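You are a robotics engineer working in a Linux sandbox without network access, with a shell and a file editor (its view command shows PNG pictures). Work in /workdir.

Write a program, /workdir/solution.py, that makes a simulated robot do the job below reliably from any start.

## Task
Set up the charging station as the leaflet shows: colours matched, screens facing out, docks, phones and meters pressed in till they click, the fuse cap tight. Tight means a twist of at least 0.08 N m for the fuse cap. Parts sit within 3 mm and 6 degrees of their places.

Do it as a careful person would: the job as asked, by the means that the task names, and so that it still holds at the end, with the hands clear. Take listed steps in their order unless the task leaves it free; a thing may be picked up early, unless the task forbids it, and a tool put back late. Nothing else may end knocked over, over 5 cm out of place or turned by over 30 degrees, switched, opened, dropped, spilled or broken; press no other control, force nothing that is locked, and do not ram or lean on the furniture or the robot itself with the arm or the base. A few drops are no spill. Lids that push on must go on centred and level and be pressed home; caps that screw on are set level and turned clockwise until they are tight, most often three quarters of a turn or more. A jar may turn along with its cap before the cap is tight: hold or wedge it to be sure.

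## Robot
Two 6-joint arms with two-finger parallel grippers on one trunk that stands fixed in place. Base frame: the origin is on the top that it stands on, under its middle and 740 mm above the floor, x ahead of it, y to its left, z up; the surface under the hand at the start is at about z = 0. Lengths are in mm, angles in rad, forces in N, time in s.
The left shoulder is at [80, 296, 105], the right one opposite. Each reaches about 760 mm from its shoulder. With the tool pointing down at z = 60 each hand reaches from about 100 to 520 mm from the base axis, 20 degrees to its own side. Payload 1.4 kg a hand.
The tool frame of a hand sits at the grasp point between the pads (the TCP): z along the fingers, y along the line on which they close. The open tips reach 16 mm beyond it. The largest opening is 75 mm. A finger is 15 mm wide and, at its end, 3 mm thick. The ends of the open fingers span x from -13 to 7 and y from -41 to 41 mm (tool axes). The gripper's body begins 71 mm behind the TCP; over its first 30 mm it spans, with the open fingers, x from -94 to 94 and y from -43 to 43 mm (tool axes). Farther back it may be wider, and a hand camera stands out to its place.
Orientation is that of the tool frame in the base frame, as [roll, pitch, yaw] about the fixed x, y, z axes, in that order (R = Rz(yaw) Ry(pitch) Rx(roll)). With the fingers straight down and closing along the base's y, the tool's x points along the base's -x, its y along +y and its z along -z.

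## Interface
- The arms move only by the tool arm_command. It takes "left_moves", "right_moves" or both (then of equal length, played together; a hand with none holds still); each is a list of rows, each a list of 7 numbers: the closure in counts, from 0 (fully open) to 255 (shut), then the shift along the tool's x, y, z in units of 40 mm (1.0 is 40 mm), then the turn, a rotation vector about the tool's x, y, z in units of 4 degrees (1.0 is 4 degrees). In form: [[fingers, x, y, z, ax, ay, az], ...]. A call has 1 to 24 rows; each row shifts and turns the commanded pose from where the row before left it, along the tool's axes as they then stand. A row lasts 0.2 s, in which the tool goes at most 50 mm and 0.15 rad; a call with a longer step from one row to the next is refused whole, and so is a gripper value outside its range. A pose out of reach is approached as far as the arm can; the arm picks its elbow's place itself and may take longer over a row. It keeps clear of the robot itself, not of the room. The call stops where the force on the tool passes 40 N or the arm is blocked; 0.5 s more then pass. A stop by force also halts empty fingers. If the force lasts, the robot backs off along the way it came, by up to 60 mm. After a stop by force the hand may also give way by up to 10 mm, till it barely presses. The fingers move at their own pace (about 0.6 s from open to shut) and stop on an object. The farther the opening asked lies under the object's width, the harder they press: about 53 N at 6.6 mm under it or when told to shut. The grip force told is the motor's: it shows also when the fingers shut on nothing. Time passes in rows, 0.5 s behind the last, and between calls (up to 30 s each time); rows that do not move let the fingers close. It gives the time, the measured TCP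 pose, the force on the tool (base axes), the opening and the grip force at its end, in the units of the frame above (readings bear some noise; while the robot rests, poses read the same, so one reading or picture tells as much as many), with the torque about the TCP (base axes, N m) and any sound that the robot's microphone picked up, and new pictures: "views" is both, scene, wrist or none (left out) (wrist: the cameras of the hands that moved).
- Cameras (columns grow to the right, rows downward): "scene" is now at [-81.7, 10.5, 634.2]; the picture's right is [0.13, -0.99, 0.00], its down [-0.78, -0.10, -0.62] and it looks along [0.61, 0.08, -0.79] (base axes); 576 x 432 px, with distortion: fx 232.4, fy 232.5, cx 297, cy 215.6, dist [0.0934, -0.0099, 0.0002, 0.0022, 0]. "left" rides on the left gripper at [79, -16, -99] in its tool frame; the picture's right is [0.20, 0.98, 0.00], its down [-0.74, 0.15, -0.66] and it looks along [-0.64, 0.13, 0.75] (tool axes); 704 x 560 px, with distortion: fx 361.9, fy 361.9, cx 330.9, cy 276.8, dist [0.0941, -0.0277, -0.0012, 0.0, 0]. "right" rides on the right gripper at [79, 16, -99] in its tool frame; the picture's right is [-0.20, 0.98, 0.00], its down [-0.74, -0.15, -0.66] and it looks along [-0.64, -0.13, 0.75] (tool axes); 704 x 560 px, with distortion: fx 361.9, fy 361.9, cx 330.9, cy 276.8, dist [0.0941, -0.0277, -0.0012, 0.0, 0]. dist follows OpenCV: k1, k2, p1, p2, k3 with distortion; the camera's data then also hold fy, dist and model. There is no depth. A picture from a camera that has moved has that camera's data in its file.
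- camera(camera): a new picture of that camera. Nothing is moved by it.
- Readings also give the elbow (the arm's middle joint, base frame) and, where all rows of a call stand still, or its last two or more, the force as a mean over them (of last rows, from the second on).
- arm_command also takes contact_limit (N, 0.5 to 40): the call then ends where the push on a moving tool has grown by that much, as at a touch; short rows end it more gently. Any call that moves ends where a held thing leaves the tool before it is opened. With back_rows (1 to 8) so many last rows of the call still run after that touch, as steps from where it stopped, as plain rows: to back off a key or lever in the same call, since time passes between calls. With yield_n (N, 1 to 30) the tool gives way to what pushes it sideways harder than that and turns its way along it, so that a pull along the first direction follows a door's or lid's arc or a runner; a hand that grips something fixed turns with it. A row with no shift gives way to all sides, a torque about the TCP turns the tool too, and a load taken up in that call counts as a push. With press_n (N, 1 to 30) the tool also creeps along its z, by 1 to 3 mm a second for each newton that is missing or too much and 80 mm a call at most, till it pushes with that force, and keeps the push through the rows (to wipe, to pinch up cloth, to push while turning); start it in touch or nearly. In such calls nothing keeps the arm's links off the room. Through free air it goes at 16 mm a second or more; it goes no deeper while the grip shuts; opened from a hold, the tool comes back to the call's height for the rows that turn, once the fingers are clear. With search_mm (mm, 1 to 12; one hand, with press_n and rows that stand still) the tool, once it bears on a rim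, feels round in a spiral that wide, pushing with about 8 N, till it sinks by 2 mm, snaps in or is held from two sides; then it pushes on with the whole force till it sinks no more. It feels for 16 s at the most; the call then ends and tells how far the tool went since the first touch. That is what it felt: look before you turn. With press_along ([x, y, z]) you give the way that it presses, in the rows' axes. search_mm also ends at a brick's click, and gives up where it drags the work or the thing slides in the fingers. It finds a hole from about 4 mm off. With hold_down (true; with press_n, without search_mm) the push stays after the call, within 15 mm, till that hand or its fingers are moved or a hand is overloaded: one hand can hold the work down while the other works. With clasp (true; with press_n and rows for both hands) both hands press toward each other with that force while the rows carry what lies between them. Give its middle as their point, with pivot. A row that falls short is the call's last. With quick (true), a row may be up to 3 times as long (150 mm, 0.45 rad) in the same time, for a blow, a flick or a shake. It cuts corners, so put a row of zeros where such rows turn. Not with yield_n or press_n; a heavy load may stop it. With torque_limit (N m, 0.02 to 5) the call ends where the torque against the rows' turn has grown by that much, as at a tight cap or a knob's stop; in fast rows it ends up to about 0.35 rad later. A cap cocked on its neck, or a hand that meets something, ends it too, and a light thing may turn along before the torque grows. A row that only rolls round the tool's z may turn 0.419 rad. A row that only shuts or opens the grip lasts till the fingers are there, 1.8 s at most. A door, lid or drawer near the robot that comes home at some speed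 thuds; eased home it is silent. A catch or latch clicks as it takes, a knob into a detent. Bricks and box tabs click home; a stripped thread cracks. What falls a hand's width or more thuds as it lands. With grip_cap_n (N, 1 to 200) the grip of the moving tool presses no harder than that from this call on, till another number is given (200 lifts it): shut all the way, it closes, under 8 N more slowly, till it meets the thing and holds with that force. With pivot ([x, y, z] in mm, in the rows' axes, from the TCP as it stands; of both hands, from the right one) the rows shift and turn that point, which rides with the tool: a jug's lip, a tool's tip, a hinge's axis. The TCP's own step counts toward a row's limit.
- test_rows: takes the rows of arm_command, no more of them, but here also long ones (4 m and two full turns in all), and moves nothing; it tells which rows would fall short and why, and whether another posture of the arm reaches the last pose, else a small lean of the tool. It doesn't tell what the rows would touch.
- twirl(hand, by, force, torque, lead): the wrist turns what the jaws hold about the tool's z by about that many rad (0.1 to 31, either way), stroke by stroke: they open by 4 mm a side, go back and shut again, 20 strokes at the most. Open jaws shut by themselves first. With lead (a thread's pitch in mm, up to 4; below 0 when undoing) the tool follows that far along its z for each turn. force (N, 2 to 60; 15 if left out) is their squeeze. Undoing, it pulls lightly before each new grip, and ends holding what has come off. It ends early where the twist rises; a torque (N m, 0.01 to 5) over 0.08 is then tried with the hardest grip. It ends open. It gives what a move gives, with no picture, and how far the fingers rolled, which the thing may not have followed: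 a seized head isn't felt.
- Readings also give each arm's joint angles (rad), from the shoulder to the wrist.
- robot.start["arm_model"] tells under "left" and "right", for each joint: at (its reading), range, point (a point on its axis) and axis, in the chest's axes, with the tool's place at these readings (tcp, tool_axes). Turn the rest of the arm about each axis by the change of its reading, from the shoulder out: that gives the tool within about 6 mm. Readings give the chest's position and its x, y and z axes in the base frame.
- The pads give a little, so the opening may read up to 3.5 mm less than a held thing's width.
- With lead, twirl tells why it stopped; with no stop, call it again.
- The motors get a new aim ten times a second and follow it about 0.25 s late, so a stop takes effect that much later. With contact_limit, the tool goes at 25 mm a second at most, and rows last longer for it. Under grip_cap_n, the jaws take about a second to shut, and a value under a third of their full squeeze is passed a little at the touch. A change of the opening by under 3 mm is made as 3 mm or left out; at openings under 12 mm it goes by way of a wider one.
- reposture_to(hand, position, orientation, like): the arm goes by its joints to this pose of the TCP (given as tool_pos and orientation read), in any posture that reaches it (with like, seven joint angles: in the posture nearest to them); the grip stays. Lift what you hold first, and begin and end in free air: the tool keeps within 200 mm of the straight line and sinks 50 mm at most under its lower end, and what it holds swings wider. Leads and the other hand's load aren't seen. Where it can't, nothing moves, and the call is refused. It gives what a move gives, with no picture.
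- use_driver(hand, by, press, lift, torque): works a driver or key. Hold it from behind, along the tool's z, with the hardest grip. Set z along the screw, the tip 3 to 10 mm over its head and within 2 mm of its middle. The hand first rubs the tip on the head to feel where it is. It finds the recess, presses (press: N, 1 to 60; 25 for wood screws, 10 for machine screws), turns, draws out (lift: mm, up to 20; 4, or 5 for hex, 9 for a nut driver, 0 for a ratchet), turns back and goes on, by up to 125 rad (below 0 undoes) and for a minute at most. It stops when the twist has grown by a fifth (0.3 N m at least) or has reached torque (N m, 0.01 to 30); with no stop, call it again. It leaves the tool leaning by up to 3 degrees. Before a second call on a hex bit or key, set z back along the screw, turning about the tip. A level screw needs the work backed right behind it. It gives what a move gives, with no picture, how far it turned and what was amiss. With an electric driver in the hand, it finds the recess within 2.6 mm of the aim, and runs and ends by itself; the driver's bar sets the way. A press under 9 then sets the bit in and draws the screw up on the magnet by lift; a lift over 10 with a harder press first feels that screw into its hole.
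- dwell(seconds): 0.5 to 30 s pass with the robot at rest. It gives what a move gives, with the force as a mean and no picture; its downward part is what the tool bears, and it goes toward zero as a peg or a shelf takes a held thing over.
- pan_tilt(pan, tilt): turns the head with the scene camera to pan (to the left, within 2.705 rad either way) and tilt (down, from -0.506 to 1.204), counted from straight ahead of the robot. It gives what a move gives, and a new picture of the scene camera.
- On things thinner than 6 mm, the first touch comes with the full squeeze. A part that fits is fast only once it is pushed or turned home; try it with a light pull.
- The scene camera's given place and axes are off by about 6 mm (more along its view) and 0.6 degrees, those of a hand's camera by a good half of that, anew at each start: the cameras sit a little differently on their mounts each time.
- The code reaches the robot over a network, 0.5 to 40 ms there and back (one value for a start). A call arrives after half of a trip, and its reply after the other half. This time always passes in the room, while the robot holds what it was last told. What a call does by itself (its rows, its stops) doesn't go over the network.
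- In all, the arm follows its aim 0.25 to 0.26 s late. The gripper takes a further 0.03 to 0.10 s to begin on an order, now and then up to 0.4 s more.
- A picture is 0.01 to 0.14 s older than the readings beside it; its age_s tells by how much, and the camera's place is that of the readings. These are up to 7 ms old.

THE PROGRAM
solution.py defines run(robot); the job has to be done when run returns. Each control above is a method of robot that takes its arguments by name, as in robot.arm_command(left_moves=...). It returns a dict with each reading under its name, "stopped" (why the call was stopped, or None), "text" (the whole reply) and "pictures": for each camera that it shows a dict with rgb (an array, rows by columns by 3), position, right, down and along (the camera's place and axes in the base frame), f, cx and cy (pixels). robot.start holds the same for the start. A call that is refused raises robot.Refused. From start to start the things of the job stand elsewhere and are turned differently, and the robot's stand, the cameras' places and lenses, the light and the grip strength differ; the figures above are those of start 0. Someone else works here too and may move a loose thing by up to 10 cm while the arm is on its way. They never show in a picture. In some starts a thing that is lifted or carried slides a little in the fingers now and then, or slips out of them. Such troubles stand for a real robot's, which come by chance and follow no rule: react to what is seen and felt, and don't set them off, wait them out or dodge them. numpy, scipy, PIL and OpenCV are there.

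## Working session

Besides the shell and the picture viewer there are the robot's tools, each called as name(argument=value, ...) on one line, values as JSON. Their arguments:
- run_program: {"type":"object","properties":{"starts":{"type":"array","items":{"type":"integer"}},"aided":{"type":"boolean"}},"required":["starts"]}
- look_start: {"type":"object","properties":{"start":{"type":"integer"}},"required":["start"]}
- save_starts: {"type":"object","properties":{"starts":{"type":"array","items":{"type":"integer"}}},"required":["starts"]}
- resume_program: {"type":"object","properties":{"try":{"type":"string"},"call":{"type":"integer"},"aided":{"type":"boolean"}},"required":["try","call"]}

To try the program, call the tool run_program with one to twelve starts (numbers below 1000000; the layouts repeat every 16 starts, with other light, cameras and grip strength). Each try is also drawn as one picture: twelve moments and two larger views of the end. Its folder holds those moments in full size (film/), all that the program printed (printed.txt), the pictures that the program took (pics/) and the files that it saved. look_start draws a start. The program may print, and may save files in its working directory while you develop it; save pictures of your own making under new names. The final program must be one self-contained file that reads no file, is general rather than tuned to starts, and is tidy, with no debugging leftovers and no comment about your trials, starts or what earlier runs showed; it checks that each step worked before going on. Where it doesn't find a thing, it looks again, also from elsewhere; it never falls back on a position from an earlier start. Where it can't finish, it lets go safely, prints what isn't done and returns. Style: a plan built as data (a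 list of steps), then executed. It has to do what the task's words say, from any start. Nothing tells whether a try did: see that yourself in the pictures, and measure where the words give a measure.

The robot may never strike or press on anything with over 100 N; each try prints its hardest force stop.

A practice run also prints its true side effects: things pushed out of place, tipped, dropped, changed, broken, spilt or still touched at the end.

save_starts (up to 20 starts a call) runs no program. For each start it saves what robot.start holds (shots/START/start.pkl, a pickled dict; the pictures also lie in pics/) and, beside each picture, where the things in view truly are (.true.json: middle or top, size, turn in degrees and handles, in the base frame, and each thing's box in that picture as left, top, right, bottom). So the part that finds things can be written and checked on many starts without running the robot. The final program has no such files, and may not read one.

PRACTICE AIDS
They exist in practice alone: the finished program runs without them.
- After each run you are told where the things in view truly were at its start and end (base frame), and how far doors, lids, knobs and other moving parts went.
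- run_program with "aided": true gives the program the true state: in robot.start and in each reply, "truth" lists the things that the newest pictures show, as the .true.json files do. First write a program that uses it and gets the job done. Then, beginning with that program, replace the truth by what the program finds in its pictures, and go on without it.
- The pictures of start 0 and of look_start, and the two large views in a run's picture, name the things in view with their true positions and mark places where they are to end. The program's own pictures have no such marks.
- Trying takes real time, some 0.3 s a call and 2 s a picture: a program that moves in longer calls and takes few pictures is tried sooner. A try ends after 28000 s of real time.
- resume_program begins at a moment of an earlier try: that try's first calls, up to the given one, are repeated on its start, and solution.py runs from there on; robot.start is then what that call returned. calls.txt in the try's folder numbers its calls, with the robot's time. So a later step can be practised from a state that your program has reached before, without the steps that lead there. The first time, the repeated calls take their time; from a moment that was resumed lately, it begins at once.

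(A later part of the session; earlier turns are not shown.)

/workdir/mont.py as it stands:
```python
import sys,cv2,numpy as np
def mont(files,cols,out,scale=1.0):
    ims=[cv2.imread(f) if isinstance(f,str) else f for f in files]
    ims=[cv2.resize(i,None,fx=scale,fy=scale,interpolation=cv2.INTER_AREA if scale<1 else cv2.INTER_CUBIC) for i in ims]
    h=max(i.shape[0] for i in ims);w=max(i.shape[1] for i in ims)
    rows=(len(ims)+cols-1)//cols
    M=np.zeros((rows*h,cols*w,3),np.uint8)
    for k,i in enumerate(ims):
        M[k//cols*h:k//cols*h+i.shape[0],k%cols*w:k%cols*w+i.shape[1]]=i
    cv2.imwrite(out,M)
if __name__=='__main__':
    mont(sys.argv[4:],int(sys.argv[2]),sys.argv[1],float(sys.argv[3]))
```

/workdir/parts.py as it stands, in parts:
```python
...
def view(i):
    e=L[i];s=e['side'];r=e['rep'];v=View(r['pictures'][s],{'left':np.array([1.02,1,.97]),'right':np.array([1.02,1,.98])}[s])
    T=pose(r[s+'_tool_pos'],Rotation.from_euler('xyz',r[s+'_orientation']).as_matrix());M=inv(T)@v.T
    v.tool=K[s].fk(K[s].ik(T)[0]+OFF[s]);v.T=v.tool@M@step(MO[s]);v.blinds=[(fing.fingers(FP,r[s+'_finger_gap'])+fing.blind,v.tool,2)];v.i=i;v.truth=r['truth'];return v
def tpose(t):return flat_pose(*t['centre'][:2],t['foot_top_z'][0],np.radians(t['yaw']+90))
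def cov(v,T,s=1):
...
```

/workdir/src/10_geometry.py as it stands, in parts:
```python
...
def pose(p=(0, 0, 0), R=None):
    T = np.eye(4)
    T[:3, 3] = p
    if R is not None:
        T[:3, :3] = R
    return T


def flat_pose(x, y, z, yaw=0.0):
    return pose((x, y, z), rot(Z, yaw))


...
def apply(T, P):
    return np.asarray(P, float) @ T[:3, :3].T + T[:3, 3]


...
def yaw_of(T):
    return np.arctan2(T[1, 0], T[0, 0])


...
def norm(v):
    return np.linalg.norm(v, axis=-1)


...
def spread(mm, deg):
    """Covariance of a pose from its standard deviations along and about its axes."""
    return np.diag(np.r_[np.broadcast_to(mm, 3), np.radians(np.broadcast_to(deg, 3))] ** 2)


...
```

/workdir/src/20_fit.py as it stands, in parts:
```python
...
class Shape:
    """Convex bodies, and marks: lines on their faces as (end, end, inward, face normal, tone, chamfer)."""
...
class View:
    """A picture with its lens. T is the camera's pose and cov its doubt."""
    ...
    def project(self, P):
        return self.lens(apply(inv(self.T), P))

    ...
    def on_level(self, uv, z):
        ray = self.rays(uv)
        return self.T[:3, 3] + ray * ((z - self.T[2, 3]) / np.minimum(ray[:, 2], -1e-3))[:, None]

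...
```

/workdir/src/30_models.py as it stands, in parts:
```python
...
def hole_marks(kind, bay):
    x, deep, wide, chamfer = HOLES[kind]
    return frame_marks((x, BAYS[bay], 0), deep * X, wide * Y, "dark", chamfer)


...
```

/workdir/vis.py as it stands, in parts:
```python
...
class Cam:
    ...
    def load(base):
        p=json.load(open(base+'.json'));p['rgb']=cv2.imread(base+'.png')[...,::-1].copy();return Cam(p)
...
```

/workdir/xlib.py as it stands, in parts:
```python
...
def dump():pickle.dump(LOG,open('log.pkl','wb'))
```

run_program(starts=[24,25,26,27,28,29,30,31], aided=true)

```text
start 24: the program ran to its end; ended at 42 s after 19 calls; force stops 0; side effects: none; picture: runs/007_start24/film.png
truly, at the start (base frame, mm): back rest middle [354.0, -257.0, 51.0], turned -94.0 degrees; back rest middle [398.0, -260.0, 51.0], turned -94.0 degrees; back rest middle [441.0, -263.0, 51.0], turned -94.0 degrees; back rest middle [485.0, -266.0, 51.0], turned -94.0 degrees; red dock middle [486.0, -163.0, 15.0], turned -179.0 degrees; red phone middle [392.0, 394.0, 70.0], turned -63.0 degrees; plug-in meter middle [216.0, -46.0, 41.0], turned -69.0 degrees; yellow dock middle [245.0, 152.0, 15.0], turned 177.0 degrees; yellow phone middle [484.0, 442.0, 70.0], turned -63.0 degrees; plug-in meter middle [233.0, -91.0, 41.0], turned -69.0 degrees; green dock middle [266.0, 298.0, 15.0], turned 103.0 degrees; green phone middle [345.0, 371.0, 70.0], turned -63.0 degrees; plug-in meter middle [250.0, -135.0, 41.0], turned -69.0 degrees; blue dock middle [230.0, 367.0, 15.0], turned 177.0 degrees; blue phone middle [438.0, 418.0, 70.0], turned -63.0 degrees; plug-in meter middle [268.0, -180.0, 41.0], turned -69.0 degrees
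truly, at the end (base frame, mm): back rest middle [354.0, -257.0, 51.0], turned -94.0 degrees; back rest middle [398.0, -260.0, 51.0], turned -94.0 degrees; back rest middle [441.0, -263.0, 51.0], turned -94.0 degrees; back rest middle [485.0, -266.0, 51.0], turned -94.0 degrees; fuse middle [285.0, -225.0, 24.0], turned -69.0 degrees; red dock middle [486.0, -163.0, 15.0], turned -179.0 degrees; red phone middle [392.0, 394.0, 70.0], turned -63.0 degrees; plug-in meter middle [216.0, -46.0, 41.0], turned -69.0 degrees; yellow dock middle [245.0, 152.0, 15.0], turned 177.0 degrees; yellow phone middle [484.0, 442.0, 70.0], turned -63.0 degrees; plug-in meter middle [233.0, -91.0, 41.0], turned -69.0 degrees; green dock middle [266.0, 298.0, 15.0], turned 103.0 degrees; green phone middle [345.0, 371.0, 70.0], turned -63.0 degrees; plug-in meter middle [250.0, -135.0, 41.0], turned -69.0 degrees; blue dock middle [230.0, 367.0, 15.0], turned 177.0 degrees; blue phone middle [438.0, 418.0, 70.0], turned -63.0 degrees
unreachable left (220, 330, 200) -45 20 [-0.02]

start 25: the program ran to its end; ended at 42 s after 19 calls; force stops 0; side effects: none; picture: runs/007_start25/film.png
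truly, at the start (base frame, mm): back rest middle [422.0, -314.0, 51.0], turned -88.0 degrees; back rest middle [468.0, -312.0, 51.0], turned -88.0 degrees; back rest middle [512.0, -310.0, 51.0], turned -88.0 degrees; back rest middle [556.0, -309.0, 51.0], turned -88.0 degrees; red dock middle [368.0, 201.0, 15.0], turned -136.0 degrees; red phone middle [377.0, 307.0, 70.0], turned -75.0 degrees; plug-in meter middle [236.0, -129.0, 41.0], turned -74.0 degrees; yellow dock middle [264.0, 167.0, 15.0], turned 27.0 degrees; yellow phone middle [477.0, 334.0, 70.0], turned -75.0 degrees; plug-in meter middle [248.0, -175.0, 41.0], turned -74.0 degrees; green dock middle [89.0, 77.0, 13.0], turned 109.0 degrees; green phone middle [326.0, 294.0, 70.0], turned -75.0 degrees; plug-in meter middle [261.0, -221.0, 41.0], turned -74.0 degrees; blue dock middle [308.0, 42.0, 15.0], turned 159.0 degrees; blue phone middle [427.0, 320.0, 70.0], turned -75.0 degrees; plug-in meter middle [274.0, -268.0, 41.0], turned -74.0 degrees
truly, at the end (base frame, mm): back rest middle [422.0, -314.0, 51.0], turned -88.0 degrees; back rest middle [468.0, -312.0, 51.0], turned -88.0 degrees; back rest middle [512.0, -310.0, 51.0], turned -88.0 degrees; back rest middle [556.0, -309.0, 51.0], turned -88.0 degrees; red dock middle [368.0, 201.0, 15.0], turned -136.0 degrees; red phone middle [377.0, 307.0, 70.0], turned -75.0 degrees; plug-in meter middle [236.0, -129.0, 41.0], turned -74.0 degrees; yellow dock middle [264.0, 167.0, 15.0], turned 27.0 degrees; yellow phone middle [477.0, 334.0, 70.0], turned -75.0 degrees; plug-in meter middle [248.0, -175.0, 41.0], turned -74.0 degrees; green dock middle [89.0, 77.0, 13.0], turned 109.0 degrees; green phone middle [326.0, 294.0, 70.0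], turned -75.0 degrees; plug-in meter middle [261.0, -221.0, 41.0], turned -74.0 degrees; blue dock middle [308.0, 42.0, 15.0], turned 159.0 degrees; blue phone middle [427.0, 320.0, 70.0], turned -75.0 degrees; plug-in meter middle [274.0, -268.0, 41.0], turned -74.0 degrees
unreachable left (220, 330, 200) -45 20 [-0.02]

start 26: the program ran to its end; ended at 42 s after 19 calls; force stops 0; side effects: none; picture: runs/007_start26/film.png
truly, at the start (base frame, mm): back rest middle [459.0, -368.0, 51.0], turned -58.0 degrees; back rest middle [496.0, -345.0, 51.0], turned -58.0 degrees; back rest middle [534.0, -321.0, 51.0], turned -58.0 degrees; back rest middle [571.0, -298.0, 51.0], turned -58.0 degrees; fuse middle [341.0, -269.0, 24.0], turned -63.0 degrees; red dock middle [264.0, 41.0, 15.0], turned -91.0 degrees; red phone middle [332.0, 294.0, 70.0], turned -98.0 degrees; plug-in meter middle [255.0, -98.0, 41.0], turned -63.0 degrees; yellow dock middle [324.0, 40.0, 15.0], turned -9.0 degrees; yellow phone middle [436.0, 279.0, 70.0], turned -98.0 degrees; plug-in meter middle [276.0, -141.0, 41.0], turned -63.0 degrees; green dock middle [216.0, -357.0, 15.0], turned -101.0 degrees; green phone middle [281.0, 301.0, 70.0], turned -98.0 degrees; plug-in meter middle [298.0, -184.0, 41.0], turned -63.0 degrees; blue dock middle [281.0, 175.0, 15.0], turned -120.0 degrees; blue phone middle [384.0, 287.0, 70.0], turned -98.0 degrees
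truly, at the end (base frame, mm): back rest middle [459.0, -368.0, 51.0], turned -58.0 degrees; back rest middle [496.0, -345.0, 51.0], turned -58.0 degrees; back rest middle [534.0, -321.0, 51.0], turned -58.0 degrees; back rest middle [571.0, -298.0, 51.0], turned -58.0 degrees; fuse middle [341.0, -269.0, 24.0], turned -63.0 degrees; red dock middle [264.0, 41.0, 15.0], turned -91.0 degrees; red phone middle [332.0, 294.0, 70.0], turned -98.0 degrees; plug-in meter middle [255.0, -98.0, 41.0], turned -63.0 degrees; yellow dock middle [324.0, 40.0, 15.0], turned -9.0 degrees; yellow phone middle [436.0, 279.0, 70.0], turned -98.0 degrees; plug-in meter middle [276.0, -141.0, 41.0], turned -63.0 degrees; green dock middle [216.0, -357.0, 15.0], turned -101.0 degrees; green phone middle [281.0, 301.0, 70.0], turned -98.0 degrees; plug-in meter middle [298.0, -184.0, 41.0], turned -63.0 degrees; blue dock middle [281.0, 175.0, 15.0], turned -120.0 degrees; blue phone middle [384.0, 287.0, 70.0], turned -98.0 degrees
unreachable left (220, 330, 200) -45 20 [-0.02]

start 27: the program ran to its end; ended at 42 s after 19 calls; force stops 0; side effects: none; picture: runs/007_start27/film.png
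truly, at the start (base frame, mm): back rest middle [410.0, -258.0, 51.0], turned -80.0 degrees; back rest middle [453.0, -250.0, 51.0], turned -80.0 degrees; back rest middle [497.0, -242.0, 51.0], turned -80.0 degrees; back rest middle [540.0, -235.0, 51.0], turned -80.0 degrees; red dock middle [379.0, -150.0, 15.0], turned 93.0 degrees; red phone middle [428.0, 400.0, 70.0], turned -86.0 degrees; plug-in meter middle [272.0, -61.0, 41.0], turned -83.0 degrees; yellow dock middle [138.0, 1.0, 13.0], turned -64.0 degrees; yellow phone middle [532.0, 406.0, 70.0], turned -86.0 degrees; plug-in meter middle [277.0, -109.0, 41.0], turned -83.0 degrees; green dock middle [321.0, 225.0, 15.0], turned 175.0 degrees; green phone middle [376.0, 396.0, 70.0], turned -86.0 degrees; plug-in meter middle [283.0, -156.0, 41.0], turned -83.0 degrees; blue dock middle [272.0, 103.0, 15.0], turned 131.0 degrees; blue phone middle [480.0, 403.0, 70.0], turned -86.0 degrees; plug-in meter middle [289.0, -204.0, 41.0], turned -83.0 degrees
truly, at the end (base frame, mm): back rest middle [410.0, -258.0, 51.0], turned -80.0 degrees; back rest middle [453.0, -250.0, 51.0], turned -80.0 degrees; back rest middle [497.0, -242.0, 51.0], turned -80.0 degrees; back rest middle [540.0, -235.0, 51.0], turned -80.0 degrees; red dock middle [379.0, -150.0, 15.0], turned 93.0 degrees; red phone middle [428.0, 400.0, 70.0], turned -86.0 degrees; plug-in meter middle [272.0, -61.0, 41.0], turned -83.0 degrees; yellow dock middle [138.0, 1.0, 13.0], turned -64.0 degrees; yellow phone middle [532.0, 406.0, 70.0], turned -86.0 degrees; plug-in meter middle [277.0, -109.0, 41.0], turned -83.0 degrees; green dock middle [321.0, 225.0, 15.0], turned 175.0 degrees; green phone middle [376.0, 396.0, 70.0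], turned -86.0 degrees; plug-in meter middle [283.0, -156.0, 41.0], turned -83.0 degrees; blue dock middle [272.0, 103.0, 15.0], turned 131.0 degrees; blue phone middle [480.0, 403.0, 70.0], turned -86.0 degrees; plug-in meter middle [289.0, -204.0, 41.0], turned -83.0 degrees
unreachable left (220, 330, 200) -45 20 [-0.02]

start 28: the program ran to its end; ended at 42 s after 19 calls; force stops 0; side effects: none; picture: runs/007_start28/film.png
truly, at the start (base frame, mm): back rest middle [409.0, -231.0, 51.0], turned -102.0 degrees; back rest middle [452.0, -239.0, 51.0], turned -102.0 degrees; back rest middle [495.0, -248.0, 51.0], turned -102.0 degrees; back rest middle [538.0, -257.0, 51.0], turned -102.0 degrees; red dock middle [509.0, -72.0, 15.0], turned -76.0 degrees; red phone middle [367.0, 367.0, 70.0], turned -83.0 degrees; plug-in meter middle [255.0, 23.0, 41.0], turned -84.0 degrees; yellow dock middle [243.0, 264.0, 15.0], turned 126.0 degrees; yellow phone middle [470.0, 380.0, 70.0], turned -83.0 degrees; plug-in meter middle [261.0, -25.0, 41.0], turned -84.0 degrees; green dock middle [113.0, -2.0, 13.0], turned 135.0 degrees; green phone middle [315.0, 360.0, 70.0], turned -83.0 degrees; plug-in meter middle [266.0, -72.0, 41.0], turned -84.0 degrees; blue dock middle [199.0, 177.0, 14.0], turned 50.0 degrees; blue phone middle [418.0, 373.0, 70.0], turned -83.0 degrees; plug-in meter middle [271.0, -120.0, 41.0], turned -84.0 degrees
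truly, at the end (base frame, mm): back rest middle [409.0, -231.0, 51.0], turned -102.0 degrees; back rest middle [452.0, -239.0, 51.0], turned -102.0 degrees; back rest middle [495.0, -248.0, 51.0], turned -102.0 degrees; back rest middle [538.0, -257.0, 51.0], turned -102.0 degrees; red dock middle [509.0, -72.0, 15.0], turned -76.0 degrees; red phone middle [367.0, 367.0, 70.0], turned -83.0 degrees; plug-in meter middle [255.0, 23.0, 41.0], turned -84.0 degrees; yellow dock middle [243.0, 264.0, 15.0], turned 126.0 degrees; yellow phone middle [470.0, 380.0, 70.0], turned -83.0 degrees; plug-in meter middle [261.0, -25.0, 41.0], turned -84.0 degrees; green dock middle [113.0, -2.0, 13.0], turned 135.0 degrees; green phone middle [315.0, 360.0, 70.0], turned -83.0 degrees; plug-in meter middle [266.0, -72.0, 41.0], turned -84.0 degrees; blue dock middle [199.0, 177.0, 14.0], turned 50.0 degrees; blue phone middle [418.0, 373.0, 70.0], turned -83.0 degrees; plug-in meter middle [271.0, -120.0, 41.0], turned -84.0 degrees
unreachable left (220, 330, 200) -45 20 [-0.02]

start 29: the program ran to its end; ended at 42 s after 19 calls; force stops 0; side effects: none; picture: runs/007_start29/film.png
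truly, at the start (base frame, mm): back rest middle [364.0, -305.0, 51.0], turned -127.0 degrees; back rest middle [399.0, -331.0, 51.0], turned -127.0 degrees; back rest middle [434.0, -358.0, 51.0], turned -127.0 degrees; back rest middle [469.0, -384.0, 51.0], turned -127.0 degrees; red dock middle [299.0, 123.0, 15.0], turned 163.0 degrees; red phone middle [464.0, 253.0, 70.0], turned -84.0 degrees; plug-in meter middle [281.0, -100.0, 41.0], turned -97.0 degrees; yellow dock middle [366.0, 370.0, 15.0], turned 7.0 degrees; yellow phone middle [567.0, 265.0, 70.0], turned -83.0 degrees; plug-in meter middle [275.0, -148.0, 41.0], turned -97.0 degrees; green dock middle [171.0, -85.0, 13.0], turned 26.0 degrees; green phone middle [407.0, 247.0, 70.0], turned -84.0 degrees; plug-in meter middle [270.0, -196.0, 41.0], turned -97.0 degrees; blue dock middle [264.0, -41.0, 15.0], turned 29.0 degrees; blue phone middle [515.0, 259.0, 70.0], turned -83.0 degrees; plug-in meter middle [264.0, -243.0, 41.0], turned -97.0 degrees
truly, at the end (base frame, mm): back rest middle [364.0, -305.0, 51.0], turned -127.0 degrees; back rest middle [399.0, -331.0, 51.0], turned -127.0 degrees; back rest middle [434.0, -358.0, 51.0], turned -127.0 degrees; back rest middle [469.0, -384.0, 51.0], turned -127.0 degrees; red dock middle [299.0, 123.0, 15.0], turned 163.0 degrees; red phone middle [464.0, 253.0, 70.0], turned -84.0 degrees; plug-in meter middle [281.0, -100.0, 41.0], turned -97.0 degrees; yellow dock middle [366.0, 370.0, 15.0], turned 7.0 degrees; yellow phone middle [567.0, 265.0, 70.0], turned -83.0 degrees; plug-in meter middle [275.0, -148.0, 41.0], turned -97.0 degrees; green dock middle [171.0, -85.0, 13.0], turned 26.0 degrees; green phone middle [413.0, 248.0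, 70.0], turned -83.0 degrees; plug-in meter middle [270.0, -196.0, 41.0], turned -97.0 degrees; blue dock middle [264.0, -41.0, 15.0], turned 29.0 degrees; blue phone middle [515.0, 259.0, 70.0], turned -83.0 degrees; plug-in meter middle [264.0, -243.0, 41.0], turned -97.0 degrees
unreachable left (220, 330, 200) -45 20 [-0.02]

start 30: the program ran to its end; ended at 42 s after 19 calls; force stops 0; side effects: none; picture: runs/007_start30/film.png
truly, at the start (base frame, mm): back rest middle [436.0, -155.0, 51.0], turned -64.0 degrees; back rest middle [476.0, -136.0, 51.0], turned -64.0 degrees; back rest middle [515.0, -116.0, 51.0], turned -64.0 degrees; back rest middle [555.0, -97.0, 51.0], turned -64.0 degrees; red dock middle [308.0, 533.0, 15.0], turned -25.0 degrees; red phone middle [459.0, 454.0, 70.0], turned -84.0 degrees; plug-in meter middle [264.0, 104.0, 41.0], turned -78.0 degrees; yellow dock middle [154.0, 453.0, 13.0], turned 73.0 degrees; yellow phone middle [562.0, 465.0, 70.0], turned -84.0 degrees; plug-in meter middle [274.0, 57.0, 41.0], turned -78.0 degrees; green dock middle [191.0, 24.0, 13.0], turned -52.0 degrees; green phone middle [407.0, 449.0, 70.0], turned -84.0 degrees; plug-in meter middle [284.0, 10.0, 41.0], turned -78.0 degrees; blue dock middle [256.0, 260.0, 15.0], turned -56.0 degrees; blue phone middle [510.0, 460.0, 70.0], turned -84.0 degrees; plug-in meter middle [293.0, -37.0, 41.0], turned -78.0 degrees
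truly, at the end (base frame, mm): back rest middle [436.0, -155.0, 51.0], turned -64.0 degrees; back rest middle [476.0, -136.0, 51.0], turned -64.0 degrees; back rest middle [515.0, -116.0, 51.0], turned -64.0 degrees; back rest middle [555.0, -97.0, 51.0], turned -64.0 degrees; red dock middle [308.0, 533.0, 15.0], turned -25.0 degrees; red phone middle [459.0, 454.0, 70.0], turned -84.0 degrees; plug-in meter middle [264.0, 104.0, 41.0], turned -78.0 degrees; yellow dock middle [154.0, 453.0, 13.0], turned 73.0 degrees; yellow phone middle [562.0, 465.0, 70.0], turned -84.0 degrees; plug-in meter middle [274.0, 57.0, 41.0], turned -78.0 degrees; green dock middle [191.0, 24.0, 13.0], turned -52.0 degrees; green phone middle [407.0, 449.0, 70.0], turned -84.0 degrees; plug-in meter middle [284.0, 10.0, 41.0], turned -78.0 degrees; blue dock middle [256.0, 260.0, 15.0], turned -56.0 degrees; blue phone middle [510.0, 460.0, 70.0], turned -84.0 degrees; plug-in meter middle [293.0, -37.0, 41.0], turned -78.0 degrees
unreachable left (220, 330, 200) -45 20 [-0.02]

start 31: the simulator could not run this start; take another
```

```bash
cd /workdir && ls runs/ && ls runs/006_start0 && cat > t.py <<'E'
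from dev import *
ims=[]
for d in sorted(glob.glob('runs/00[67]_start*'),key=lambda d:int(d.split('start')[1])%16):
    L=pickle.load(open(d+'/log.pkl','rb'))
    e=[e for e in L if e['tag']=='scene'][1];ims.append(np.ascontiguousarray(e['rep']['pictures']['scene']['rgb'][40:330,:,::-1]))
    E=np.array([e['got']-e['want'] for e in L if 'got' in e])*1000
print(E.round(0))
mont(ims,4,'v/a.png',.87)
E
python t.py
```

```text
002_start14
003_start0
004_start0
004_start2
004_start5
005_start0
006_start0
006_start1
006_start2
006_start3
006_start4
006_start5
006_start6
006_start7
007_start24
007_start25
007_start26
007_start27
007_start28
007_start29
007_start30
calls.txt
film
film.png
log.pkl
pics
printed.txt
solution.py
[[ -2.  -6.  -4.  13.  -4.  -9.]
 [  6. -12.   4. -10.  10.   6.]
 [  2.  -5.  16.  16.   3.  -1.]
 [ -3.  -1.  -1.  -6.  -6.  -2.]
 [ -2.  -9.   6.   0.   0.   1.]
 [ -1.   1.  -3.  -3.   1.  -9.]
 [  3.  -1.   1.   2.   1.   1.]
 [  7.  -3.  -2.  -3.   5.  -2.]
 [  2.  -5.  11.  -6.   7.   6.]
 [ -2.   2.   1.   3.  -6.  -4.]
 [  5.  -4.   3.  -1.  -1.   6.]
 [ -1.   4.  -1.   1.  -4.  -2.]
 [  4.  -6.  -0.  -3.   7.   2.]]
```

View /workdir/v/a.png

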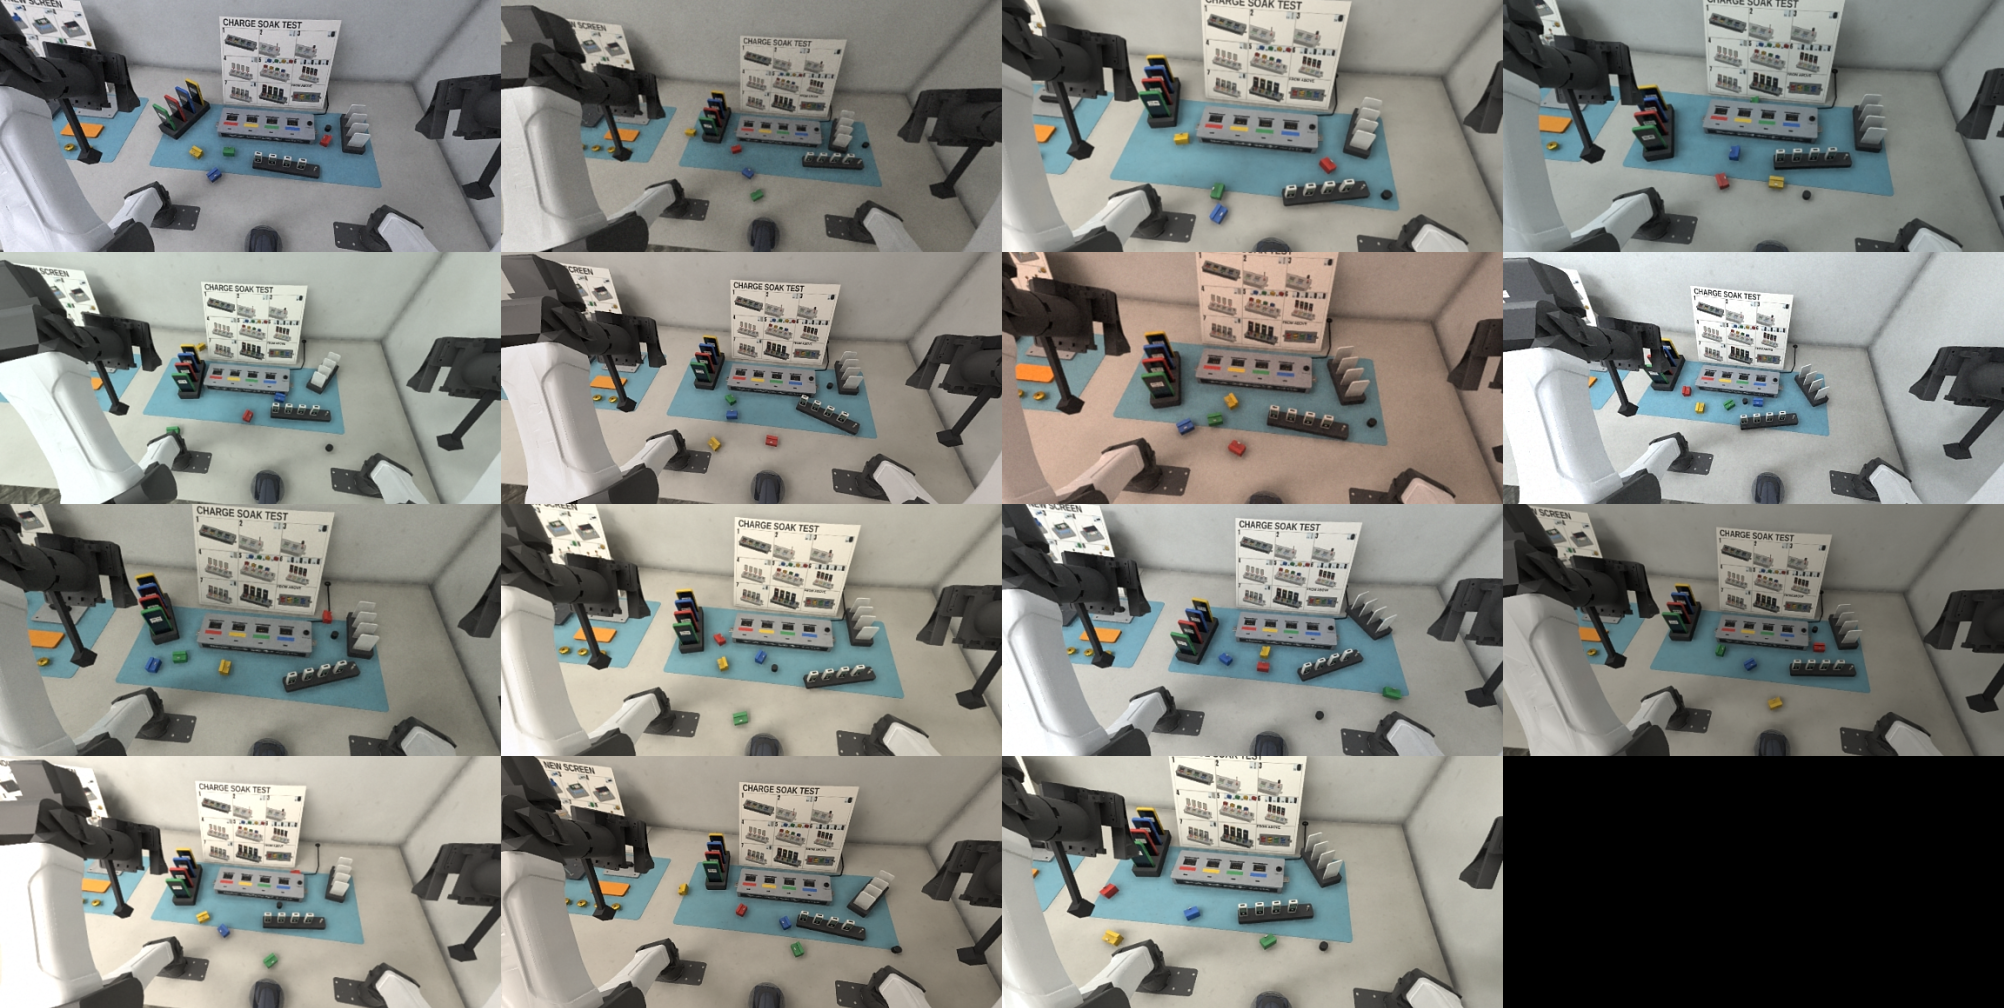

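```bash
cd /workdir && cat > data.py <<'E'
from dev import *
RUNS=sorted(glob.glob('runs/00[67]_start*'),key=lambda d:int(d.split('start')[1])%16)
def load(d):return pickle.load(open(d+'/log.pkl','rb'))
def truths(L):
    out={}
    for e in L[1:]:
        for t in e['rep'].get('truth',[]):
            if not any(t['name']==o['name'] and norm(np.subtract(t['centre'],o['centre']))<15 for o in out.values()):out[len(out)]=t
    return list(out.values())
def tpose(t):return flat_pose(*t['centre'][:2],t['foot_top_z'][0],np.radians(t['yaw']+90))
def scene(L,k=1):return [e for e in L if e['tag']=='scene'][k]['rep']['pictures']['scene']
E
cat > t.py <<'E'
from data import *
S={}
for d in RUNS:
    L=load(d);v=View(scene(L));tr=truths(L);T=v.T
    im=v.image;row=[]
    for t in tr:
        if 'dock' in t['name']:
            uv=v.project(np.array(t['centre'])).round().astype(int);p=im[uv[1]-6:uv[1]+7,uv[0]-6:uv[0]+7].reshape(-1,3);c=t['name'].split()[0]
            k=np.argsort(-(p@np.array(TONES[c][:3]))/p.sum(1))[:25];S.setdefault(c,[]).append(p[k].mean(0))
        if 'cap' in t['name']:
            uv=v.project(np.array(t['centre'])).round().astype(int);p=im[uv[1]-6:uv[1]+7,uv[0]-6:uv[0]+7].reshape(-1,3);k=np.argsort(p.sum(1))[:15];S.setdefault('cap',[]).append(p[k].mean(0))
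        if 'rest' in t['name']:
            uv=v.project(np.array(t['centre'])+(0,0,25)).round().astype(int);S.setdefault('rest',[]).append(im[uv[1],uv[0]])
        if 'meter' in t['name']:
            uv=v.project(apply(tpose(t),(-18,24,5))).round().astype(int);S.setdefault('tray',[]).append(im[uv[1],uv[0]])
    g=v.project(np.array([[x,y,0] for x in range(230,330,10) for y in range(-200,300,20)])).round().astype(int);p=im[g[:,1],g[:,0]];b=np.log(p[:,2]/p[:,0]);S.setdefault('mat',[]).append(np.median(p[(b>.2)&(b<.9)],0))
    g=v.project(np.array([[x,y,0] for x in range(100,160,10) for y in range(-200,200,20)])).round().astype(int);S.setdefault('table',[]).append(np.median(im[g[:,1],g[:,0]],0))
for k,p in S.items():
    p=np.array(p);f=np.c_[np.log(p[:,0]/p[:,1]),np.log(p[:,2]/p[:,1]),p.max(1)]
    print(k,len(p),'lnR/G,lnB/G,max: med',np.median(f,0),'p10',np.percentile(f,10,0),'p90',np.percentile(f,90,0))
E
python t.py
```

```text
rest 60 lnR/G,lnB/G,max: med [-0.   -0.01  0.78] p10 [-0.03 -0.02  0.69] p90 [0.   0.01 0.9 ]
red 15 lnR/G,lnB/G,max: med [ 1.01 -0.06  0.71] p10 [ 0.81 -0.08  0.64] p90 [ 1.12 -0.04  0.78]
tray 59 lnR/G,lnB/G,max: med [-0.06  0.06  0.25] p10 [-0.34  0.03  0.2 ] p90 [0.   0.12 0.68]
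yellow 15 lnR/G,lnB/G,max: med [ 0.21 -1.14  0.82] p10 [ 0.2  -1.21  0.71] p90 [ 0.22 -0.96  0.93]
green 15 lnR/G,lnB/G,max: med [-0.68 -0.42  0.56] p10 [-0.82 -0.49  0.47] p90 [-0.55 -0.37  0.66]
blue 15 lnR/G,lnB/G,max: med [-0.5   0.57  0.58] p10 [-0.69  0.52  0.54] p90 [-0.35  0.61  0.75]
mat 15 lnR/G,lnB/G,max: med [-0.33  0.12  0.8 ] p10 [-0.34  0.11  0.75] p90 [-0.32  0.13  0.84]
table 15 lnR/G,lnB/G,max: med [ 0.01 -0.02  0.89] p10 [ 0.01 -0.02  0.83] p90 [ 0.01 -0.01  0.91]
cap 2 lnR/G,lnB/G,max: med [-0.   -0.03  0.19] p10 [-0.02 -0.04  0.19] p90 [ 0.01 -0.02  0.19]
```

```bash
cd /workdir && cat > src/35_spot.py <<'E'

# ---------------------------------------------------------------- spotting things in a wide view

BENCH = np.array([[40, -520], [680, 720]])


def colour_maps(view):
    """For each kind of surface, how much each pixel looks like it."""
    if not hasattr(view, "maps"):
        r, g, b = np.log(view.image + 0.03).transpose(2, 0, 1)
        u, v, bright = r - g, b - g, view.image.max(2)
        ramp = lambda x, low, high: np.clip((x - low) / (high - low), 0, 1).astype(np.float32)
        maps = {"red": ramp(u - 0.7 * abs(v), 0.15, 0.45), "yellow": ramp(-v - 2.5 * abs(u - 0.17), 0.15, 0.5),
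                "green": ramp(np.minimum(-0.62 * u, -v), 0.07, 0.22), "blue": ramp(np.minimum(v, 0.25 - u), 0.21, 0.38)}
        maps["colour"] = np.max(list(maps.values()), 0)
        maps["dark"] = ramp(-bright, -0.48, -0.3) * (1 - maps["colour"])
        maps["white"] = ramp(bright, 0.4, 0.62) * ramp(-np.hypot(u, v), -0.25, -0.12)
        maps["ground"] = (1 - maps["dark"]) * (1 - maps["colour"])
        view.maps = maps
    return view.maps


def station_sketch():
    patches = [(HOUSING.solids[0].points, "white"), (box((-43.2, -43), (-183, 147), (-28, -7)).points, "dark")]
    for bay, y in BAYS.items():
        patches += [(box((17, 45), (y - 20, y + 20), 0.1).points, "dark"), (box(7, (y - 27, y + 27), 0.1).points, bay)]
    return patches


def rack_sketch(kind):
    """Coloured patches, the farthest first, that look like a full rack from the robot's side."""
    (a, b, h), feet = RACKS[kind]
    contents = {"phone": [(box(5, 29, (24, 124)), "colour"), (box((-5.2, -5), 24, (24, 117)), None)],
                "rest": [(box(2, 25, (20, 85)), "white")],
                "meter": [(box(6, 12, (12, 62)), "white"), (box((-6.2, -6), 9, (18, 55)), None)]}[kind]
    patches = [(box(a + 14, b + 14, (0, h)).points, "ground"), (box(a + 4, b + 4, (0, h + 3)).points, None),
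               (box(a, b, (0, h)).points, "dark")]
    return patches + [(solid.points + foot, look) for foot in feet[3::-1] for solid, look in contents]


def match_sketch(view, patches, T, reach):
    """Slides a sketch drawn at T over the picture. Gives the best score and the pose that goes with it."""
    outlines = [view.project(apply(T, points)) for points, _ in patches]
    low = np.floor(np.concatenate(outlines).min(0)).astype(int)
    size = np.ceil(np.concatenate(outlines).max(0)).astype(int) - low + 1
    if size.max() > 1.2 * view.size.max():
        return 0.0, T
    looks = sorted({look for _, look in patches if look})
    canvas = np.zeros(size[::-1], np.uint8)
    for outline, (_, look) in zip(outlines, patches):
        hull = cv2.convexHull(np.rint((outline - low) * 8).astype(np.int32))
        cv2.fillConvexPoly(canvas, hull, looks.index(look) + 1 if look else 0, shift=3)
    window = np.float32([[1, 0, reach - low[0]], [0, 1, reach - low[1]]])
    score = np.zeros((2 * reach + 1, 2 * reach + 1))
    for k, look in enumerate(looks):
        mask = (canvas == k + 1).astype(np.float32)
        area = cv2.warpAffine(colour_maps(view)[look], window, tuple(size + 2 * reach), flags=cv2.INTER_NEAREST)
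        score += np.log(0.05 + cv2.matchTemplate(area, mask, cv2.TM_CCORR).clip(0) / max(mask.sum(), 1)) / len(looks)
    _, best, _, at = cv2.minMaxLoc(score)
    return np.exp(best), pose(view.on_level(view.project(T[:3, 3]) + at - reach, T[2, 3])[0], T[:3, :3])


def spot_sketch(view, patches, level, yaws, around=None):
    """The best pose of a sketch anywhere on the bench, or near a point, and its score."""
    cell = int(view.focus[0] / 6)
    uv = np.mgrid[cell // 2:view.size[0]:cell, cell // 2:view.size[1]:cell].reshape(2, -1).T
    spots = view.on_level(uv, level)
    spots = spots[((spots[:, :2] > BENCH[0] + (60, 0)) & (spots[:, :2] < BENCH[1])).all(1)]
    if around is not None:
        spots = spots[norm(spots[:, :2] - around[:2]) < 220]
    tries = [match_sketch(view, patches, flat_pose(*spot, yaw), cell // 2 + 3) for spot in spots for yaw in np.radians(yaws)]
    for turn in (0.12, 0.05):
        tries = [match_sketch(view, patches, T @ pose(R=rot(Z, k * turn)), 5)
                 for _, T in sorted(tries, key=lambda t: -t[0])[:5] for k in (-1, 0, 1)]
    return max(tries, key=lambda t: t[0], default=(0.0, None))


def spot_blobs(view, look, size, level, known):
    """Places of patches of one look that suit a thing of this size, with scores. known: (points, margin) to leave out."""
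    mask = (colour_maps(view)[look] > 0.5).astype(np.uint8)
    for points, margin in known:
        inside = apply(inv(view.T), points)[:, 2] > 10
        if inside.sum() > 2:
            hull = cv2.convexHull(np.rint(view.project(points[inside])).astype(np.int32))
            cv2.fillConvexPoly(mask, hull, 0)
            cv2.polylines(mask, [hull], True, 0, max(1, int(2 * margin * view.focus[0] / norm(points.mean(0) - view.T[:3, 3]))))
    _, _, stats, middles = cv2.connectedComponentsWithStats(cv2.morphologyEx(mask, cv2.MORPH_OPEN, np.ones((2, 2))))
    found = []
    for (_, _, wide, high, area), uv in zip(stats[1:], middles[1:]):
        spot = view.on_level(uv, level)[0]
        depth = apply(inv(view.T), spot)[2]
        share = area * (depth / view.focus[0] / size) ** 2 * depth / norm(spot - view.T[:3, 3])
        if (spot[:2] > BENCH[0]).all() and (spot[:2] < BENCH[1]).all() and 0.04 < share < 2.5:
            found.append((np.exp(-abs(np.log(share))) * min(1, area / max(wide, high) ** 2 / 0.5), spot))
    return sorted(found, key=lambda f: -f[0])
E
cat > t.py <<'E'
from data import *
import time
ims=[];res={}
for d in RUNS:
    L=load(d);v=View(scene(L));tr=truths(L);t0=time.time()
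    s,S=spot_sketch(v,station_sketch(),STATION_TOP,(-12,0,12));t1=time.time()-t0
    sh=LABELS+HOUSING+FUSE_HOLDER+Shape([],[m for b in BAYS for m in hole_marks('dock',b)])
    f=Fit(v,sh,S,spread((6,6,4),(.7,.7,2)));S=f.T
    print(d[14:],'S %.2f'%s,S[:3,3].round(),'%.1f'%np.degrees(yaw_of(S)),'%.2f'%f.support,end=' ')
    known=[(apply(S,HOUSING.solids[0].points),6),(apply(S,box((125,220),(-210,175),(-36,270)).points),3)];res[d]={'S':S}
    for kind in RACKS:
        s,T=spot_sketch(v,rack_sketch(kind),MAT,range(-45,46,15))
        P=np.array([t['centre'] for t in tr if kind in t['name'] and 'holder' not in t['name']]);yaw=[t['yaw'] for t in tr if kind in t['name']][0]+90
        c=P.mean(0)+(rot(Z,np.radians(yaw))@(0,-24,0) if kind=='meter' else 0);res[d][kind]=flat_pose(*c[:2],2,np.radians(yaw))
        print(kind[0],'%.2f'%s,(T[:2,3]-c[:2]).round(),'%.0f'%(np.degrees(yaw_of(T))-yaw),end=' ')
        known+=[(apply(T,p),7) for p,l in rack_sketch(kind)[2:]]
    print('%.1fs'%(time.time()-t0))
    for c in COLOURS+('dark',):
        B=spot_blobs(v,c,21 if c=='dark' else 36,12,known);t=[t for t in tr if (c+' dock' if c!='dark' else 'cap') in t['name']]
        print('   ',c[0],*['%.2f:%s'%(s,('%.0f'%norm(p[:2]-t[0]['centre'][:2])) if t else p[:2].round()) for s,p in B[:3] if s>.08],end='')
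        if B:res[d][c]=tpose(t[0]) if t else pose((*B[0][1][:2],2))
    print()
pickle.dump(res,open('layouts.pkl','wb'))
E
python t.py
```

```text
0 S 0.75 [410.  59.  37.] 0.9 0.93 p 0.92 [ 0. 21.] 1 r 0.99 [ 5. 14.] -1 m 0.86 [ 2. 11.] 1 3.5s
    r 0.93:11    y 0.83:11 0.28:443    g 0.86:11    b 0.98:10    d 0.83:[ 444. -200.] 0.19:[109. 424.] 0.17:[ 594. -204.]
1 S 0.70 [407.   5.  38.] 0.3 0.93 p 0.88 [-9. 13.] 3 r 0.98 [-1.  9.] -2 m 0.88 [-2. 10.] 0 3.2s
    r 0.88:9    y 0.86:13 0.24:369 0.24:313    g 0.87:9    b 0.84:9    d 0.81:[ 393. -380.] 0.27:[ 579. -261.] 0.25:[ 519. -249.]
2 S 0.78 [370.  91.  37.] 0.0 0.93 p 0.89 [11.  0.] 3 r 0.96 [ 9. -1.] -0 m 0.90 [ 17. -27.] 2 4.1s
    r 0.98:12    y 0.80:9    g 0.85:10    b 0.95:10    d 0.88:[ 213. -288.] 0.33:[ 664. -182.] 0.14:[ 477. -154.]
3 S 0.74 [415.  91.  20.] -0.3 0.93 p 0.82 [ -6. -11.] 1 r 0.96 [-3.  3.] -2 m 0.83 [-3.  0.] 1 4.1s
    r 0.85:8    y 0.82:4 0.27:650    g    b 0.93:9    d 0.92:[182. -81.] 0.11:[ 504. -150.] 0.11:[125. 396.]
4 S 0.65 [413. 139.  31.] 0.5 0.92 p 0.83 [-12. -11.] 3 r 0.95 [ 3. -2.] 2 m 0.84 [-1. -2.] 2 3.5s
    r 0.91:9    y 0.82:21    g 0.46:15    b 0.44:12    d 0.95:6 0.15:599
5 S 0.71 [417.  40.  30.] -0.0 0.93 p 0.84 [-5. -8.] 2 r 0.98 [ 5. -3.] -2 m 0.85 [2. 0.] -1 3.1s
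    r 0.92:7    y 0.91:11 0.23:494 0.20:438    g 0.83:9    b 0.98:9    d 0.79:[ 429. -224.] 0.22:[127. 398.] 0.13:[ 114. -434.]
6 S 0.77 [415. 108.  35.] 0.3 0.94 p 0.89 [ 2. 13.] 3 r 0.95 [ 8. 15.] -2 m 0.87 [ 4. 15.] 1 3.9s
    r 0.99:11    y 0.80:11 0.32:564    g 1.00:13    b 0.98:13    d 0.89:[ 282. -262.] 0.11:[ 521. -140.] 0.11:[125. 421.]
7 S 0.69 [398. 193.  37.] -0.2 0.93 p 0.75 [-10.   6.] 1 r 0.93 [-13.  -3.] -3 m 0.85 [-15.   1.] -1 3.1s
    r 0.98:13    y 0.79:14    g 0.96:13    b 0.86:15    d 0.95:[312. 125.] 0.16:[562. -77.] 0.12:[ 252. -435.]
24 S 0.80 [361.  94.  49.] 0.5 0.92 p 0.90 [13. 12.] 0 r 1.00 [12. -7.] -1 m 0.90 [ 7. -2.] 1 3.7s
    r 0.93:18    y 0.85:6 0.33:541    g 0.88:9    b 0.79:9    d 0.83:[ 421. -192.] 0.18:[128. 406.] 0.17:[ 477. -137.]
25 S 0.75 [408.   5.  33.] 0.3 0.96 p 0.86 [-8. 13.] 4 r 0.95 [-4. 15.] 2 m 0.88 [-1. 12.] 2 3.7s
    r 0.88:10    y 0.69:9 0.25:544 0.17:485    g 0.97:8    b 0.96:10    d 0.94:[264.  -2.] 0.24:[ 624. -258.] 0.17:[115. 419.]
26 S 0.74 [415.  -4.  31.] 0.6 0.91 p 0.89 [-4.  2.] 3 r 0.93 [10.  4.] 3 m 0.89 [4. 2.] 0 3.9s
    r 0.90:1    y 0.74:2 0.27:594 0.22:651    g 0.88:3    b 1.00:4    d 0.97:[ 122. -142.] 0.42:[ 640. -267.] 0.22:[ 521. -254.]
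27 S 0.76 [402.  84.  37.] 0.1 0.94 p 0.90 [-13. -10.] 1 r 0.97 [ -5. -11.] -2 m 0.87 [-9. -9.] -0 3.5s
    r 0.89:16    y 0.93:18 0.28:677    g 0.96:14    b 0.85:15    d 0.80:[ 458. -149.] 0.20:[108. 397.] 0.14:[122. 376.]
28 S 0.68 [410.  87.  30.] -0.3 0.91 p 0.85 [-12. -10.] 4 r 0.96 [-5. -6.] -0 m 0.85 [-6. -3.] 1 3.6s
    r    y 0.83:10 0.30:455 0.18:396    g 0.94:7    b 0.79:10    d 0.90:[327. -25.] 0.33:[450. 680.] 0.11:[135. 366.]
29 S 0.77 [401.  -7.  36.] 0.0 0.95 p 0.86 [-11.   1.] 1 r 0.98 [-10.  -2.] 0 m 0.86 [-11.   0.] 0 3.3s
    r 0.99:11    y 0.90:10 0.27:238 0.20:347    g 0.96:12    b 0.88:11    d 0.72:[ 202. -397.] 0.26:[ 586. -274.] 0.23:[ 500. -234.]
30 S 0.78 [416. 195.  42.] 0.8 0.95 p 0.89 [10. 10.] 2 r 0.96 [18.  1.] -0 m 0.87 [10.  2.] 0 3.8s
    r 0.86:7    y 0.91:4    g 0.94:8    b 0.95:7    d 0.93:9 0.29:727 0.17:347
```

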